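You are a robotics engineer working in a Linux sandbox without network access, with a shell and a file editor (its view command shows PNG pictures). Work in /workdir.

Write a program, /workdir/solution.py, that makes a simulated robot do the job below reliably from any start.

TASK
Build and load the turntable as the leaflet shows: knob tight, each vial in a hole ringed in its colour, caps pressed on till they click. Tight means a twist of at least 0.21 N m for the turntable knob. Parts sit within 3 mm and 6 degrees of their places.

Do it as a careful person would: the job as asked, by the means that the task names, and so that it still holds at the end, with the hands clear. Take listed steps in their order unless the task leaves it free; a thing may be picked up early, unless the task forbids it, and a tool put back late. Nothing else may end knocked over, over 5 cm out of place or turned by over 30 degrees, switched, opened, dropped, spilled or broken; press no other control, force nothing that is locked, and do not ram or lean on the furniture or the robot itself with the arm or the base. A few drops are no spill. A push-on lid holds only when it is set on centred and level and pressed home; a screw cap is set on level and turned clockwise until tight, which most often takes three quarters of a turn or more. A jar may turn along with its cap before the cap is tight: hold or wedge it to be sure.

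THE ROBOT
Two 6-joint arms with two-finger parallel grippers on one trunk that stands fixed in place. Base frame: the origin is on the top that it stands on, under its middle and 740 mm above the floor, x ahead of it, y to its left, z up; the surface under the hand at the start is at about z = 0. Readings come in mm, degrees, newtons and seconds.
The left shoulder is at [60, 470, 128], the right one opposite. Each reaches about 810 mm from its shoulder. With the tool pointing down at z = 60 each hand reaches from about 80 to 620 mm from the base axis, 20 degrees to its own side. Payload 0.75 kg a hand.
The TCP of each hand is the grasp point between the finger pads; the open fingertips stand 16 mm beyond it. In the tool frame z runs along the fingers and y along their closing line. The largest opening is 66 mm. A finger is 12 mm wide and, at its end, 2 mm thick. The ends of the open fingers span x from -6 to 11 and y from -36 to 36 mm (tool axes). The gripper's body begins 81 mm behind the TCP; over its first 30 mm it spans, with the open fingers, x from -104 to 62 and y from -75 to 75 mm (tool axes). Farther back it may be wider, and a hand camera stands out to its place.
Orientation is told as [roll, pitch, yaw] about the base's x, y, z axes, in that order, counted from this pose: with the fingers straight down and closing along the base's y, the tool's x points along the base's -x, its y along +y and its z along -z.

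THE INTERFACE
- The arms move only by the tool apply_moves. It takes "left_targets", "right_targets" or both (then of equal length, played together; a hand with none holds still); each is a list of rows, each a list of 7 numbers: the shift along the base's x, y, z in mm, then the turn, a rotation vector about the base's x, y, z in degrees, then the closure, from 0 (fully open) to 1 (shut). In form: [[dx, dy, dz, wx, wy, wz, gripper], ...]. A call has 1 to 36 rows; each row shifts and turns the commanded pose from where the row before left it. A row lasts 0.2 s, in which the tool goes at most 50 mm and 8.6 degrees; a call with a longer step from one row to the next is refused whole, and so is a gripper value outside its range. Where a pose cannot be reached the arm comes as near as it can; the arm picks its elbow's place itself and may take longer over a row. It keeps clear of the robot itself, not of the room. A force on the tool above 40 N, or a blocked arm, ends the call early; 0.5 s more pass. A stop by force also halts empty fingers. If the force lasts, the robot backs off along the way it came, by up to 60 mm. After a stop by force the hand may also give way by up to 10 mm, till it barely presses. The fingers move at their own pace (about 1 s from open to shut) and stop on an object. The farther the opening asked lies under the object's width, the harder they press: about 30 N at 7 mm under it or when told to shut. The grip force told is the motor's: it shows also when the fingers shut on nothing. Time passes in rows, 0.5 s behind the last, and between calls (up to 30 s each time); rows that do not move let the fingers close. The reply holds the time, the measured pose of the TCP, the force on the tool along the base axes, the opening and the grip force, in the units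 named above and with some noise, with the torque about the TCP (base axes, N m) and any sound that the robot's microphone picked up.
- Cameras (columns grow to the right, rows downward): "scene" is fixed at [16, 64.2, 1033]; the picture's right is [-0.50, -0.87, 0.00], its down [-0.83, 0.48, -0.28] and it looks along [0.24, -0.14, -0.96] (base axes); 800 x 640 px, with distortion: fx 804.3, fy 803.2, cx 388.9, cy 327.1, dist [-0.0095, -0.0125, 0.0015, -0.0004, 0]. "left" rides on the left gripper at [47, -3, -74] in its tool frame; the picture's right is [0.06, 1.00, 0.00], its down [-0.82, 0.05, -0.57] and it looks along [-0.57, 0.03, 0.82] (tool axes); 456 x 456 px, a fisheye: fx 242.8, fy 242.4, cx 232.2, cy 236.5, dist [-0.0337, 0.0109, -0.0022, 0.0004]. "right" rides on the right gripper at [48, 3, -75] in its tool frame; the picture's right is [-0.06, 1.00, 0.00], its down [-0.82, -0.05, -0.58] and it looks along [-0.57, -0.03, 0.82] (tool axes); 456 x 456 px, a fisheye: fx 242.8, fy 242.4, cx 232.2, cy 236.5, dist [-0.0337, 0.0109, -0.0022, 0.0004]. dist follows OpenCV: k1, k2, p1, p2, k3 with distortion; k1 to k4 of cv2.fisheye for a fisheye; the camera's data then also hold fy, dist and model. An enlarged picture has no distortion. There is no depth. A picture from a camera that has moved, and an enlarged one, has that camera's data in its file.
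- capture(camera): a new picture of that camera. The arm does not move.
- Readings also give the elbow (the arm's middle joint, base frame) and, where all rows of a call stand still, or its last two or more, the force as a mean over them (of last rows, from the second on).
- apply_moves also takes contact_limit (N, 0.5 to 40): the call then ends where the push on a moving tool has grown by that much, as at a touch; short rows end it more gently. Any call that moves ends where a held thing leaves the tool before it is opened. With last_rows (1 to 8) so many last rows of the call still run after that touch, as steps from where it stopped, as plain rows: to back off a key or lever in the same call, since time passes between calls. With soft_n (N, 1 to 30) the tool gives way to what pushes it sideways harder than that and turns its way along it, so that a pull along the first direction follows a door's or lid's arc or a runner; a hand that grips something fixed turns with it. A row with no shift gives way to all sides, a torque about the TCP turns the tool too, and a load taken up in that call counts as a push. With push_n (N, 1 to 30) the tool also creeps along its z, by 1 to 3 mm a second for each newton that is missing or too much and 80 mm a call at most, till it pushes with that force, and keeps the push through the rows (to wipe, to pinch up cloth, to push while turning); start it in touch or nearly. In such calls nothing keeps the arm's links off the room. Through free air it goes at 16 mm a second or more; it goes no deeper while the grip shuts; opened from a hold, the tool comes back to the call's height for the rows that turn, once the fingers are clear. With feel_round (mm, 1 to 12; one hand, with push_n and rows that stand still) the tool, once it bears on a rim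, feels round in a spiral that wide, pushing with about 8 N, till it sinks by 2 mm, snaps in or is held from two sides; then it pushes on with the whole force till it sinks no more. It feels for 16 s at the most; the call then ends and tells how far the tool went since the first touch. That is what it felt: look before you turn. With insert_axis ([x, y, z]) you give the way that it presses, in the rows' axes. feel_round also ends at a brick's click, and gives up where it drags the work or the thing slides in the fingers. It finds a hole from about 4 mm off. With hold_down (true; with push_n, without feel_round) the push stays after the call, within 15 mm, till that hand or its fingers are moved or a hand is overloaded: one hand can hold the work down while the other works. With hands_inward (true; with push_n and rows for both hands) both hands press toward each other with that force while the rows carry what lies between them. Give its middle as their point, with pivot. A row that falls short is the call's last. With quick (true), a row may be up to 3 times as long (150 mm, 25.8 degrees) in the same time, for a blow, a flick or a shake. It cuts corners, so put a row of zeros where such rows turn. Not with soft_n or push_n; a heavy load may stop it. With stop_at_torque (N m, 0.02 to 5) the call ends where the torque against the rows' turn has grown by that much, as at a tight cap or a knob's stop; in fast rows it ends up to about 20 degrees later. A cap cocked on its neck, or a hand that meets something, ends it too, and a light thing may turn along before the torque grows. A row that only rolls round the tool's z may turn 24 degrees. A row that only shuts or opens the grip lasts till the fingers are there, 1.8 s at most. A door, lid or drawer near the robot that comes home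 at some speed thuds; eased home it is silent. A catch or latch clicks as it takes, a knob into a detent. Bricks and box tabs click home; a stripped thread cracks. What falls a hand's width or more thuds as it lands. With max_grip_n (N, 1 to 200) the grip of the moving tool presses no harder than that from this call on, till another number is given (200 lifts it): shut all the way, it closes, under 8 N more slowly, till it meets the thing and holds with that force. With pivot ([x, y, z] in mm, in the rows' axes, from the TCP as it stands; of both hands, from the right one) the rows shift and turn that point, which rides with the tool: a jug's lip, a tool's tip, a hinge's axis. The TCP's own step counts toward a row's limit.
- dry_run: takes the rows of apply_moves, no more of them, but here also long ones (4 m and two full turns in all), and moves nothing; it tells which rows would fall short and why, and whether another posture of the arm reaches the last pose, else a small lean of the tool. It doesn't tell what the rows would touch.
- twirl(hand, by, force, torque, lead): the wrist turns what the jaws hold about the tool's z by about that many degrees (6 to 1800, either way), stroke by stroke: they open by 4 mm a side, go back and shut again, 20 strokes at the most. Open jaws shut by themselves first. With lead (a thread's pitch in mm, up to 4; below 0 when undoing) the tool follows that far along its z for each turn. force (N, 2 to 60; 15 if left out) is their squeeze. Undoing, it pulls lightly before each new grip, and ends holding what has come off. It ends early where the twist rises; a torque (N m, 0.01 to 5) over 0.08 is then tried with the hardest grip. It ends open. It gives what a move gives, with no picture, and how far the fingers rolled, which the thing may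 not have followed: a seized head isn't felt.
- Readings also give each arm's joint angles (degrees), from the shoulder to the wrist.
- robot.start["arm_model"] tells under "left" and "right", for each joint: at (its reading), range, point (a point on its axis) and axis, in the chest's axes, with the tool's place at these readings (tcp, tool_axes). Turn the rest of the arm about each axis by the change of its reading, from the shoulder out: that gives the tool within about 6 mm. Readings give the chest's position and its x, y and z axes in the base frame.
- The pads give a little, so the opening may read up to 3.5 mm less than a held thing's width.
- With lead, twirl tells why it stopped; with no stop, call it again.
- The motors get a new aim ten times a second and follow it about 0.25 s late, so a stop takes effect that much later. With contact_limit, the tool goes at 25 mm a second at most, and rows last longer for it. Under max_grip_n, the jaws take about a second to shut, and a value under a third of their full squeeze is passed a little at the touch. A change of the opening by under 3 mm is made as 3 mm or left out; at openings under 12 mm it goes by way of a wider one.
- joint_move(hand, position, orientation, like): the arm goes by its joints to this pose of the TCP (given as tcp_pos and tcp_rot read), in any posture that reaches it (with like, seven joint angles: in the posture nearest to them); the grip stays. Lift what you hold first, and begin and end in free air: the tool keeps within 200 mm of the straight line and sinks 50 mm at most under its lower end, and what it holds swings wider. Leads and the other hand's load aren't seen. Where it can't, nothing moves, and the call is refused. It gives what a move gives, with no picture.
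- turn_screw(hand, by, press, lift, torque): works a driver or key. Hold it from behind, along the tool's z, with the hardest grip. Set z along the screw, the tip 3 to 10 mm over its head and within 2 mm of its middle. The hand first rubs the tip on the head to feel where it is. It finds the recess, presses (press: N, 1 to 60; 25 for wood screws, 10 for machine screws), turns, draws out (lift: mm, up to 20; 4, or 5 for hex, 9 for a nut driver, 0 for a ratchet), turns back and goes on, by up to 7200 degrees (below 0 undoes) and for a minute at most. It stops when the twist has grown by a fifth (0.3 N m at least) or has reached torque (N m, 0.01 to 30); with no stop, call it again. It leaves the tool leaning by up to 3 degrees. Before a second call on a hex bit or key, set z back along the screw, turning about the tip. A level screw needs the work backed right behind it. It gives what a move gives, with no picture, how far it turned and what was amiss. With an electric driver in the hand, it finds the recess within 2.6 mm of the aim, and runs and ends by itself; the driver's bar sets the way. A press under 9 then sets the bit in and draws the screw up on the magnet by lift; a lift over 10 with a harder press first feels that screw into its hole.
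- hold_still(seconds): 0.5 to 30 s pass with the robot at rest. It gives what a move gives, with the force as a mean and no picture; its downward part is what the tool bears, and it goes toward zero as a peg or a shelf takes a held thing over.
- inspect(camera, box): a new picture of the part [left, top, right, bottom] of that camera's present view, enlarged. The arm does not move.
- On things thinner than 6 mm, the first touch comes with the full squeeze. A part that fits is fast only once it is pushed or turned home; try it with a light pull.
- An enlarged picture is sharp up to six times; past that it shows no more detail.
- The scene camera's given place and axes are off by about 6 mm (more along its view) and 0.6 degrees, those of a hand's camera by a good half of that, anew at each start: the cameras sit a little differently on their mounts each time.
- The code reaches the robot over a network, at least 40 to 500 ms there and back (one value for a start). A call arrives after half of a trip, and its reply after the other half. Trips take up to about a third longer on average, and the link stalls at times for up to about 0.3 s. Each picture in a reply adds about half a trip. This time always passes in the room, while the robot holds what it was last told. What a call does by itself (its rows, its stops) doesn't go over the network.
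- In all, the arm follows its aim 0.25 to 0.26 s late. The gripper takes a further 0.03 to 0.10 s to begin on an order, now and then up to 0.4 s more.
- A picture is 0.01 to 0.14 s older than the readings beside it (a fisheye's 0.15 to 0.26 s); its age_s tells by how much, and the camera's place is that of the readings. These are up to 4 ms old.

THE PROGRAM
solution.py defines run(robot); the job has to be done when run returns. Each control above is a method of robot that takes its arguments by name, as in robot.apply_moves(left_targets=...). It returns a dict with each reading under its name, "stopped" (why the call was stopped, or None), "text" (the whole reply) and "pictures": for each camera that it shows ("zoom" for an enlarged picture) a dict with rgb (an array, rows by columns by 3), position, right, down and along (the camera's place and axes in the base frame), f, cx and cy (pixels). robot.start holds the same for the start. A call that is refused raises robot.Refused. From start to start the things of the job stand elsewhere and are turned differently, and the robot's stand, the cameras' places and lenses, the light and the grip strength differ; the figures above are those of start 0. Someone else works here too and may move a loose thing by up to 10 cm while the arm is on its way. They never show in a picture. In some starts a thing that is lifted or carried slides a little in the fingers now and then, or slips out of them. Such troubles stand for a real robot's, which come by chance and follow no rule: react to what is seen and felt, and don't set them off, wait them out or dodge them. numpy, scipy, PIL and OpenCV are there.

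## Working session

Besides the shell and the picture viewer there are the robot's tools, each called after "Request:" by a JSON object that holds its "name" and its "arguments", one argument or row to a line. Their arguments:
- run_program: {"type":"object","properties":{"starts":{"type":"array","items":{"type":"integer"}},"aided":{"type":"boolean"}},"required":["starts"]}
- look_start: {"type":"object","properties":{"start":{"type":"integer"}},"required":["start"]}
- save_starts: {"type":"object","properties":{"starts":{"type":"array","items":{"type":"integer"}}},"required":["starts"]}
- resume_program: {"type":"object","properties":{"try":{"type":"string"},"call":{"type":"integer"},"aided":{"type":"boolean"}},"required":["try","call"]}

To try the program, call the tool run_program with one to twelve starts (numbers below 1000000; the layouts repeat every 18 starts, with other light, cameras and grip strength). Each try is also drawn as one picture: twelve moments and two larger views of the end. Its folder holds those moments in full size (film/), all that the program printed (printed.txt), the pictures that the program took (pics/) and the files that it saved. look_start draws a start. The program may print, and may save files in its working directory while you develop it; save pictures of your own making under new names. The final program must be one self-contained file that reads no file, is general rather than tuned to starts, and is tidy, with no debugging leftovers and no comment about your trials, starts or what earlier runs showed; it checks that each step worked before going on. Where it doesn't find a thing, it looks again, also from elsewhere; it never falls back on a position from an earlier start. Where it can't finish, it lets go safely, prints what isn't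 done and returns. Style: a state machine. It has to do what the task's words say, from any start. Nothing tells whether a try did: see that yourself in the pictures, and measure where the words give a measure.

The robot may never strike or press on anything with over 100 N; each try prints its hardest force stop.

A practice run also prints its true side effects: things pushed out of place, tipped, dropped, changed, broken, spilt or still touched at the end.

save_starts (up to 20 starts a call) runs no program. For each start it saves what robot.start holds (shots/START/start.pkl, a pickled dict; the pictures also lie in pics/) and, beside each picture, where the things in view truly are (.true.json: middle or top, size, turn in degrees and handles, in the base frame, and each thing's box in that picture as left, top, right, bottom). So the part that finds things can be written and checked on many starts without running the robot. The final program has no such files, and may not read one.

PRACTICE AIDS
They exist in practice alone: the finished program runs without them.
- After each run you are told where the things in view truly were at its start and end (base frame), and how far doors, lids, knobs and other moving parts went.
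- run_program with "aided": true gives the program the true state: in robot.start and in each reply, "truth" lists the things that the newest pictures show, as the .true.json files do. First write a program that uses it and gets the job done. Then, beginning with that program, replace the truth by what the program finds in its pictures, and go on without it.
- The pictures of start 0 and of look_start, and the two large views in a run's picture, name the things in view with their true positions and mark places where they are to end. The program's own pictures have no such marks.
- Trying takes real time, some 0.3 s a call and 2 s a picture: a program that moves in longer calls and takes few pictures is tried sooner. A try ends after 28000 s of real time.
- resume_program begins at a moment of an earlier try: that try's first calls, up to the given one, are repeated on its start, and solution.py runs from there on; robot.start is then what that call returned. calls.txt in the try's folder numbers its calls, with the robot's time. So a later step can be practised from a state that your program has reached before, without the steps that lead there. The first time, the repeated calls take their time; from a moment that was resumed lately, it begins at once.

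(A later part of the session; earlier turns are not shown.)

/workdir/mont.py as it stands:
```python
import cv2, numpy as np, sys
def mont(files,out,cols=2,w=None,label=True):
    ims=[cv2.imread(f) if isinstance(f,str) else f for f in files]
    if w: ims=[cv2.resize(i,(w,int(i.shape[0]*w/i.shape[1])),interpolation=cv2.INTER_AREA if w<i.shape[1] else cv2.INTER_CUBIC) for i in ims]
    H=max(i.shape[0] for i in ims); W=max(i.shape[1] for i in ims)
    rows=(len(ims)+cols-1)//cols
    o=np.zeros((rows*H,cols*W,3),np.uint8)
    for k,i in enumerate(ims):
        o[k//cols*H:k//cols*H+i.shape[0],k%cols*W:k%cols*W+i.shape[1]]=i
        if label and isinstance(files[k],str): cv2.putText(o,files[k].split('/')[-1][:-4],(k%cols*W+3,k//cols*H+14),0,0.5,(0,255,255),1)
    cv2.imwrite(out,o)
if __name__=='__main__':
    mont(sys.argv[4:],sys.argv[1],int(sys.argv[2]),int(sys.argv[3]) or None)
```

View /workdir/v/a.png

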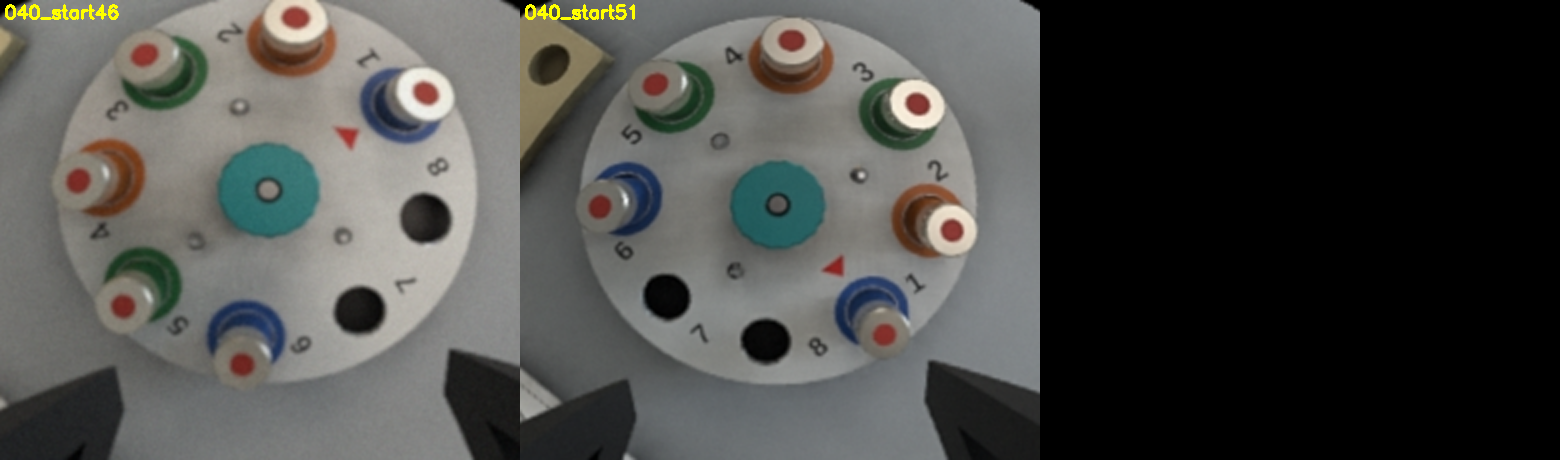

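```bash
cd /workdir; wc -l src/*; ls dev; cat src/a_head.py; cat src/g_survey.py
```

```text
   143 src/a_head.py
   555 src/b_vision.py
    60 src/c_chain.py
   233 src/d_arm.py
   213 src/e_world.py
   166 src/f_plan.py
   191 src/g_survey.py
   301 src/h_skills.py
   335 src/i_job.py
  2197 total
build.py
cal14.pkl
calls.py
collect.py
core0.py
drops.pkl
e1.py
e2.py
e20.py
e21.py
e22.py
e23.py
e24.py
e3.py
e4.py
e5.py
e6.py
e7.py
e8.py
e9.py
ed.py
final_v1.py
fits.py
harness.py
last.py
lib.py
log.sh
m1.py
m2.py
m3.py
m4.py
mount008.pkl
obs008.pkl
p.py
pics.py
r.py
replay.py
res.sh
sh.py
t1.py
t10.py
t11.py
t12.py
t13.py
t14.py
t15.py
t16.py
t17.py
t18.py
t19.py
t2.py
t20.py
t21.py
t22.py
t23.py
t24.py
t25.py
t26.py
t27.py
t28.py
t29.py
t3.py
t30.py
t31.py
t32.py
t33.py
t34.py
t35.py
t4.py
t5.py
t6.py
t7.py
t8.py
t9.py
vis0.py
x1.py
x2.py
"""Build and load the turntable as the leaflet shows.

Order of work: three spacers on the pins, the hole plate (arrow over arrow), the
knob, six vials in the rings of their colour, six caps.  Lengths are in mm and
angles in radians, in the base frame, unless a name says otherwise.
"""
import itertools
import re
from copy import copy
from dataclasses import dataclass
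from functools import cached_property

import cv2
import numpy as np
from scipy.spatial.transform import Rotation

DEG = np.pi / 180
EYE = np.eye(3)
UP = EYE[2]
DOWN = np.diag([-1.0, 1.0, -1.0])       # tool axes with the fingers straight down

# The parts, each in its own frame: origin under its middle, x toward its red arrow.
DISC_R = 82.0
BASE_TOP, PIN_TOP, SPINDLE_TOP = 24.0, 48.0, 69.0
PIN_CIRCLE, PIN_ANGLES = 34.0, (70 * DEG, 180 * DEG, 290 * DEG)
PLATE_SEAT, PLATE_THICK, HUB_TOP = 40.0, 4.0, 18.0
HOLE_CIRCLE, HOLE_R, RING_R = 62.0, 11.05, 16.1
CAP_SEAT, GROOVE = 60.7, 9.5
LEAFLET_SLOPE, LEAFLET_HALF, LEAFLET_TOP = 60 * DEG, 213.0, 265.0
VIALS = ('blue', 'green', 'orange')
RADIUS = dict(spacer=7.0, knob=15.5, cap=10.0, plate=15.5, **dict.fromkeys(VIALS, 10.25))
HEIGHT = dict(spacer=16.0, knob=16.0, cap=12.7, plate=HUB_TOP, **dict.fromkeys(VIALS, 45.0))

UPRIGHT, LYING, INVERTED = range(3)     # how a part rests, in quarter turns

# A colour is told by a weighted sum of red, green and blue; hues are in degrees.
TINT = dict(blue=(-.7, -.3, 1), green=(-.6, 1, -.4), orange=(1, 0, -1), spacer=(.6, .4, -1),
            knob=(-1, .5, .5), red=(1, -.5, -.5), light=(.33, .34, .33), dark=(-.33, -.34, -.33),
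            plain=(0, 0, 0))
HUES = dict(red=(-20, 13), orange=(13, 34), spacer=(34, 62), green=(100, 160), knob=(160, 197),
            blue=(197, 240))

TIP = 16.0                              # the fingertips stand this far beyond the TCP
FULL_GAP = 66.0


# ---------------------------------------------------------------- geometry

def rot(vector):
    return cv2.Rodrigues(np.asarray(vector, float))[0]


def rot_vector(matrix):
    return Rotation.from_matrix(matrix).as_rotvec()


def rot_z(angle):
    return rot(UP * angle)


def nearest_rotation(matrix):
    u, _, vt = np.linalg.svd(matrix)
    return u @ vt


def wrap(angle):
    return (angle + np.pi) % (2 * np.pi) - np.pi


def norm(vector):
    return np.linalg.norm(vector, axis=-1)


def polar(radius, angle, z=0.0):
    return np.stack(np.broadcast_arrays(radius * np.cos(angle), radius * np.sin(angle), z), -1)


def around(count):
    return np.arange(count) * 2 * np.pi / count


def flat(vector, z=0.0):
    return np.array([vector[0], vector[1], z], float)


def swing(source, target):
    """The smallest rotation that turns one unit vector onto another."""
    axis = np.cross(source, target)
    return rot(axis / (norm(axis) + 1e-12) * np.arctan2(norm(axis), source @ target))


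class Pose:
    """A place p and axes R.  `a @ b` chains poses, `a(points)` maps points."""

    def __init__(self, p=(0, 0, 0), R=EYE):
        self.p, self.R = np.array(p, float), np.array(R, float)

    def __matmul__(self, other):
        return Pose(self(other.p), self.R @ other.R)

    def __call__(self, points):
        return np.asarray(points, float) @ self.R.T + self.p

    @property
    def inv(self):
        return Pose(-self.p @ self.R, self.R.T)

    @property
    def yaw(self):
        return np.arctan2(self.R[1, 0] - self.R[0, 1], self.R[0, 0] + self.R[1, 1])

    @property
    def tilt(self):
        return np.arccos(np.clip(self.R[2, 2], -1, 1))

    def shifted(self, shift):
        return Pose(self.p + shift, self.R)

    def raised(self, height):
        return self.shifted(UP * height)

    def levelled(self, z):
        return Pose(flat(self.p, z), rot_z(self.yaw))


def middle_height(kind, posture):
    return RADIUS[kind] if posture == LYING else HEIGHT[kind] / 2


def resting(kind, posture):
    """A part's pose over the spot under its middle; on its side, its top points along x."""
    axes = rot([0, posture * np.pi / 2, 0])
    return Pose(UP * middle_height(kind, posture) - axes[:, 2] * HEIGHT[kind] / 2, axes)


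def pin_place(index):
    return polar(PIN_CIRCLE, PIN_ANGLES[index], BASE_TOP)


def hole_place(index):
    return polar(HOLE_CIRCLE, index * np.pi / 4, PLATE_THICK)


# ---------------------------------------------------------------- the robot in its room

class Trouble(Exception):
    """A step did not work out."""


class Cell:
    """The two arms and what they know of the table: moving about, and looking for things."""

    def __init__(self, robot):
        self.robot = robot
        self.arms = [Arm(robot, 'left'), Arm(robot, 'right')]
        self.world = World([arm.chain.shoulder for arm in self.arms])
        self.calibration = Calibration(self.arms)
        self.parked, self.examined = set(), []
        self.held = self.active = None

    def balls(self, arm):
        balls = hand_balls(max(arm.gap, FULL_GAP * (1 - arm.closure)))
        if self.held and self.held.arm is arm:
            load = part_balls(self.held.kind, self.held.posture)
            balls = np.vstack([balls, np.c_[self.held.pose(load[:, :3]), load[:, 3]]])
        return balls

    def park(self, arm):
        if arm not in self.parked:
            heading = -np.sign(arm.chain.shoulder[1]) * 5 * DEG
            spot = Pose(flat(arm.chain.shoulder, 250) + polar(190, heading), tool_axes(heading, 0))
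            arm.follow(route(self.world, arm, spot, self.balls(arm)), rest=0)
            self.parked.add(arm)

    def travel(self, arm, tool):
        for other in self.arms:
            if other is not arm:
                self.park(other)
        self.parked.discard(arm)
        self.active = arm
        arrived = arm.follow(route(self.world, arm, tool, self.balls(arm)), rest=5)
        if not (arrived or arm.stopped == OUT_OF_REACH and norm(arm.tool.p - tool.p) < 25):
            raise Trouble(f'the {arm.side} arm was stopped on its way')

    def nearest(self, point):
        return min(self.arms, key=lambda arm: norm((point - arm.chain.shoulder)[:2]))

    def look_at(self, arm, point, distance, **wishes):
        """A view of a point, or None where the arm cannot get one."""
        tool = viewpoint(self.world, arm, point, distance, self.balls(arm), **wishes)
        if tool is None:
            return None
        self.travel(arm, tool)
        return arm.look()

    def scene(self):
        for arm in self.arms:
            self.park(arm)
        return View(self.robot.capture(camera='scene')['pictures']['scene'])

    def spot_discs(self, view, middle, half, slack):
        """Look for the base and the loose plate in a view: the fits, by name."""
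        world, fits = self.world, {}
        base = search_base(view, middle, half, slack)
        if base and abs(base.pose.p[2]) < 40:
            fits['base'], world.base = base, base.pose.levelled(0)
        plate = search_plate(view, middle, half, slack, colours=world.colours)
        if plate and abs(plate[0].pose.p[2]) < 40:
            fits['plate'], world.colours = plate
            world.parts = [p for p in world.parts if p.kind != 'plate'] + [Part('plate', plate[0].pose.levelled(0))]
        return fits

    def disc(self, name):
        """The pose of the base or of the loose plate, or None."""
        return self.world.base if name == 'base' else next((p.pose for p in self.world.of_kind('plate')), None)

    def spot_lost_plate(self, view, middle):
        """Look for the plate with a calibrated camera; after a fall it may lean on something."""
        for z, slack in ((0, 5), (15, 12), (30, 12), (50, 12)):
            found = search_plate(view, middle, 260, slack, z, self.world.colours)
            dbg('lost plate', z, found and (found[0].pose.p, found[0].pose.tilt / DEG, found[0].share, found[0].count))
            if found:
                self.world.parts.append(Part('plate', found[0].pose))
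                return

    def scout(self, name):
        """Look down on the table from high up, here and there, until a disc shows."""
        for x, roll in ((280, 0), (200, 50), (330, -50)):
            points = [np.array([x, y, 0.0]) for y in (220, -100, 60, 360, -300)]
            for point in [self.world.last_seen] * bool(self.world.slots) + points:
                if self.disc(name) is not None:
                    return
                view = self.look_at(self.nearest(point), point, 240, roll=roll * DEG)
                if view is not None and self.world.slots:
                    self.spot_lost_plate(view, point)
                elif view is not None:
                    self.spot_discs(view, point, 260, 5)

    def sight(self, arm, name, roll, lean, distance):
        """Take one calibration view of a disc."""
        point = flat(self.disc(name).p, BASE_TOP if name == 'base' else PLATE_THICK)
        view = self.look_at(arm, point, distance, roll=roll * DEG, lean=lean * DEG)
        if view is None:
            return
        for name, fit in self.spot_discs(view, point, 220, 5).items():
            if fit.count > (125 if name == 'base' else 200):
                self.calibration.add(arm, view, name, fit)
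        if self.calibration.sightings:
            self.calibration.update()

    def sight_leaflet(self):
        """Measure the leaflet's lower corners, since parts may stand close to it."""
        world, middles = self.world, []
        for side in (-1, 1):
            half = Pose([0, side * LEAFLET_HALF, 0])
            corner = world.leaflet @ half
            point = corner([20, -side * 30, 35])
            view = self.look_at(self.nearest(point), point, 150)
            fit = view and fit_shape(view, corner_shape(side), corner, [15, 20, .5, .01, 1.5, 2], 20)
            dbg('corner', fit and (corner.inv(fit.pose.p), fit.share, fit.count))
            if fit and fit.share > .8 and fit.count > 30:
                middles.append(fit.pose.levelled(0) @ half.inv)
        if middles and norm(middles[0].p - middles[-1].p) < 20:
            world.leaflet = Pose(np.mean([m.p for m in middles], 0), rot_z(np.mean([m.yaw for m in middles])))
            world.leaflet_doubt = 5.0 if len(middles) == 2 else 9.0

    def note(self, view):
        """Enter all the loose things that a view shows."""
        view = self.mask(view)
        for kind in MARKS:
            for pose, likeness in search_parts(view, kind):
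                if not (self.world.off_limits(pose.p, view.camera.p) or self.world.on_disc(pose.p)):
                    self.world.note(kind, pose, likeness)
        self.world.wood |= {(12 * round(x / 12), 12 * round(y / 12)) for x, y, _ in search_wood(view)}

    def mask(self, view):
        """A copy of a view without the parts that are on the turntable or in the hand."""
        view = view.copy()
        for slot in self.world.slots:
            if slot.filled and slot.kind != 'plate' and not (slot.kind == 'spacer' and self.world.has('plate')):
                view.hide(body(slot.kind, self.world.seat(slot), low=20 if slot.kind in VIALS else 0), 3)
        if self.held and self.held.kind != 'plate':
            view.hide(body(self.held.kind, self.held.place), 4)
        return view

    def examine(self, arm, wide, kind, point):
        """Take a close look at a point: the part of this kind that is there, however it lies, or None."""
        level = self.world.level(point)
        fit, posture = recognise(arm.zoom(wide, point, 75), kind, point, level)
        dbg('examine', kind, point, posture, fit.share, fit.count, fit.pose.p, fit.pose.yaw / DEG)
        found = fit.share > (.72 if level else .5) and fit.count > 40
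        return Part(kind, fit.pose.levelled(level), CERTAIN, posture) if found else None

    def probe(self, arm, wide):
        """Examine whatever in a view may be one of the missing parts."""
        world, view = self.world, self.mask(wide)
        for part in world.parts:
            view.hide(body(part.kind, part.pose @ resting(part.kind, part.posture)), 3)
        for kind in MARKS:
            for pixel in search_hints(view, kind) if kind in world.lacking() else ():
                points = [view.ground(pixel, z + 9) for z in (PLATE_SEAT + PLATE_THICK, BASE_TOP, PLATE_THICK, 0)]
                point = next((p for p in points if abs(world.level(p) + 9 - p[2]) < 1), points[-1])
                if kind not in world.lacking() or world.off_limits(point, view.camera.p) or any(
                        norm((other.pose.p - point)[:2]) < 10 and other.kind == kind
                        for other in world.of_kind(kind) + world.phantoms + self.examined):
                    continue
                self.examined.append(Part(kind, Pose(point)))
                part = self.examine(arm, wide, kind, point)
                if part:
                    world.parts.append(part)

    def sweep(self, points, roll=0.0, distance=175.0, enough=lambda: False):
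        """Look over the table, until each of the points has been in plain view or enough is found."""
        world, self.examined = self.world, []
        points = np.array([p for p in points if not world.off_limits(p) and not world.on_disc(p)
                           and all(norm(p[:2] - post[:2]) > post[2] for post in world.fixed)])
        while len(points) and not enough():
            arm = min(self.arms, key=lambda a: (a in self.parked, a.side))
            mine = points[[self.nearest(p + [0, -60, 0]) is arm for p in points]]
            if not len(mine):
                arm, mine = self.nearest(points[0] + [0, -60, 0]), points
            first = mine[norm(mine - arm.tool.p).argmin()]
            middle = mine[norm(mine - first) < 130].mean(0)
            view = self.look_at(arm, middle, distance, roll=roll)
            done = norm(points - first) < 1
            if view is not None:
                self.note(view)
                self.probe(arm, view)
                margin = np.vstack([polar(22, around(6), 0), UP * 45])
                done |= [view.shows(p + margin).all() and norm(p - view.camera.p) < 340
                         and not world.off_limits(p, view.camera.p) for p in points]
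            points = points[~done]
```

```bash
cd /workdir; head -60 runs/040_start50/dbg.txt | cut -c1-220; ls runs/040_start50 runs/040_start50/pics | head -60; cat dev/replay.py; cat dev/t33.py
```

```text
[0] state find_discs
[5] state calibrate
[27] cal 19.94 [(6, array([ 0.4, -0.2, -0.0, -1.7,  0.0,  1.8])), (5, array([ 0.5,  0.2, -0.1, -2.6,  0.1,  0.7]))]
[27] state survey
[30] corner (array([-3.0, 16.6, -0.0]), 0.0, 56)
[33] corner (array([-7.0, -7.0, -0.0]), np.float64(0.6346153846153846), 52)
[69] found {'spacer': 3, 'plate': 1, 'knob': 1, 'cap': 10, 'blue': 2, 'green': 2, 'orange': 1}
[69] state search
[69] search 0 ['orange'] None
[69] state search
[69] search 1 ['orange'] None
[99] examine orange [578.3 148.8   9.0] 1 0.32 84 [579.0 146.3   0.1] -150.74
[105] state search
[105] search 2 ['orange'] None
[118] examine orange [621.8 118.2   9.0] 1 0.25 84 [621.1 124.1  -0.0] 70.55
[142] state search
[142] search 3 ['orange'] None
[180] == spacer 1 left 0.0 0.2 [218.0 170.3  -0.0]
[182] turntable [-0.6  0.9  0.1] [-0.0  0.0 -0.8] 0.94 146
[185] locate spacer [ 0.5 -0.2 -0.1] 0.83 88
[188] settle [ 0.9  0.4 -0.7]
[189] gripped 12.6 33.1
[192] turntable [-0.4 -0.4  0.1] [ 0.1 -0.1  0.6] 0.96 114
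[195] hold [0.3 0.1 0.2] [-0.1  0.4  0.0] 1.0 53
[195] turntable [ 0.0 -0.1  0.1] [ 0.1 -0.1 -0.1] 0.92 101
[195] align [-0.6 -2.3] 2.03 16.31
[196] align [0.7 0.7] 0.35 7.11
[197] align [-0.9  0.2] 0.32 2.77
[198] align [ 0.8 -0.7] 0.4 2.44
[199] align [-0.7  0.7] 0.32 1.47
[200] align [ 0.8 -0.4] 0.4 1.34
[201] align [-1.2  0.2] 0.39 0.4
[202] align [1.5 0.6] 0.4 10.91
[203] align [ 0.1 -0.1] 0.34 4.39
[204] entry [-0.3  0.3 22.4]  [-0.9  2.3 -0.1]
[205] bear 7 [-0.6  0.8 -0.3]  [-1.9  5.3 11.8] 
[207] == spacer 2 left 0.0 0.17 [406.5 110.2   0.0]
[210] locate spacer [ 0.3 -0.0  0.4] 0.86 88
[213] settle [-0.3  0.3 -0.7]
[214] gripped 12.9 32.7
[217] turntable [ 0.5  0.5 -0.2] [-0.2  0.1 -0.4] 0.95 112
[220] hold [-0.1  0.4  0.2] [ 0.2  0.4 -0.0] 1.0 54
[220] turntable [ 0.0 -0.2 -0.1] [-0.0  0.0 -0.0] 0.96 81
[220] align [ 0.7 -1.8] 2.03 14.52
[221] align [-0.9 -0.1] 0.23 7.31
[222] align [ 0.7 -0.1] 0.22 6.78
[223] align [0.2 0.1] 0.12 3.9
[224] entry [ 0.3 -0.1 21.5]  [ 0.0  2.3 -0.7]
[225] bear 7 [-0.5  0.2  0.4]  [0.1 1.7 6.8] 
[227] == spacer 3 left 0.0 0.03 [114.7 143.0  -0.0]
[230] locate spacer [ 0.5 -0.5 -0.3] 0.82 88
[233] settle [-0.7  0.6 -0.4]
[234] gripped 12.9 32.9
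[237] turntable [-0.4 -0.4 -0.1] [0.2 0.0 0.3] 0.97 90
[240] hold [ 0.1  0.1 -0.3] [ 0.2  0.6 -0.0] 1.0 55
[240] turntable [-0.1 -0.1  0.3] [-0.0  0.0 -0.2] 0.91 86
[240] align [ 3.0 -0.8] 2.28 15.85
[241] align [0.6 0.6] 0.17 6.72
[242] align [-1.1 -1.4] 0.38 7.05
[243] align [0.4 1.1] 0.45 3.49
runs/040_start50:
calls.pkl
calls.txt
dbg.txt
film
film.png
pics
printed.txt
snap
solution.py

runs/040_start50/pics:
000_left.json
000_left.png
000_right.json
000_right.png
000_scene.json
000_scene.png
004_scene.json
004_scene.png
006_left.json
006_left.png
011_right.json
011_right.png
013_right.json
013_right.png
016_right.json
016_right.png
019_right.json
019_right.png
023_left.json
023_left.png
026_left.json
026_left.png
029_left.json
029_left.png
031_left.json
031_left.png
034_left.json
034_left.png
036_left.json
036_left.png
040_right.json
040_right.png
044_left.json
044_left.png
047_left.json
047_left.png
049_left.json
049_left.png
052_left.json
052_left.png
054_left.json
054_left.png
057_left.json
057_left.png
061_right.json
061_right.png
063_right.json
063_right.png
"""replay logged replies through the current code: replay(run_dir, extra_files, hook)"""
import glob,pickle,sys,os,cv2,numpy as np
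sys.path.insert(0,'/workdir')
from mont import mont
class Done(BaseException): pass
class Fake:
    class Refused(Exception): pass
    def __init__(s,d):
        s.d=d; s.start,s.log=pickle.load(open(d+'/calls.pkl','rb')); s.i=0; s.stop=10**9
        s.pics=sorted((f for f in glob.glob(d+'/pics/*.png') if not os.path.basename(f).startswith('000_')),key=lambda f:int(os.path.basename(f).split('_')[0]))
        s.pic={}; k=len(s.pics)-sum(isinstance(r,dict) and bool(r['pictures']) for n,kw,r in s.log)
        for i,(n,kw,r) in enumerate(s.log):
            if isinstance(r,dict) and r['pictures']: s.pic[i]=s.pics[k]; k+=1
    def reply(s,i):
        r=s.log[i][2]
        if isinstance(r,str): raise s.Refused(r)
        r=dict(r); r['pictures']={k:dict(p,rgb=cv2.imread(s.pic[i])[...,::-1].copy()) for k,p in r['pictures'].items()}
        return r
    def __getattr__(s,n):
        def g(**k):
            if s.i>=min(len(s.log),s.stop): raise Done
            if s.log[s.i][0]!=n: print('DIVERGED at',s.i,n,s.log[s.i][0]); raise Done
            s.i+=1; return s.reply(s.i-1)
        return g
def rundir(n): return sorted(glob.glob('/workdir/runs/*%s'%n))[-1]
def module(files=(),frozen=None):
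    G={'__name__':'sol'}; import types; m=types.ModuleType('sol'); sys.modules['sol']=m; G=m.__dict__
    for f in ([frozen] if frozen else sorted(glob.glob('/workdir/src/[a-y]_*.py'))+list(files)+['/workdir/dev/harness.py']): exec(compile(open(f).read(),f,'exec'),G)
    G['_Proxy'].echo=True
    return m
def play(m,d,stop=10**9,echo=False):
    f=Fake(d); f.stop=stop; m._Proxy.log.clear(); m._DBG.clear()
    if not echo: m.dbg=lambda *a:None
    try: m.run(f)
    except Done: pass
    return f
def truth(d):
    s=int(d.split('start')[-1])%18; T={}
    for f in glob.glob('/workdir/shots/%d/pics/*.true.json'%s):
        import json; j=json.load(open(f)); j=j if isinstance(j,list) else j.get('things',j)
        for t in j: T[(t['name'],tuple(t['centre']))]=t
    return T
def snap(m,run,name):
    f=Fake(rundir(run)); u=m._U(open(sorted(glob.glob(f.d+'/snap/%s*.pkl'%name))[0],'rb')); u.robot=m._Proxy(f); return u.load()
import replay as R, numpy as np, time
m=R.module()
job=R.snap(m,'038_start43','258_relay')
t=time.time()
try: print(job.relay(), job.plan.cost, job.plan.arm.side, job.spot.p)
except m.Trouble as e: print(e)
print(time.time()-t)
w=job.world; part=w.of_kind('plate')[0]
for arm in job.arms:
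  for lean in m.LEANS:
    c=m.spins(w,arm,part.pose,m.grasp('plate',lean),31+16,w.posts_round(part),45)
    print(arm.side,round(lean/m.DEG),np.isfinite(c).sum(),c.min().round(1))
```

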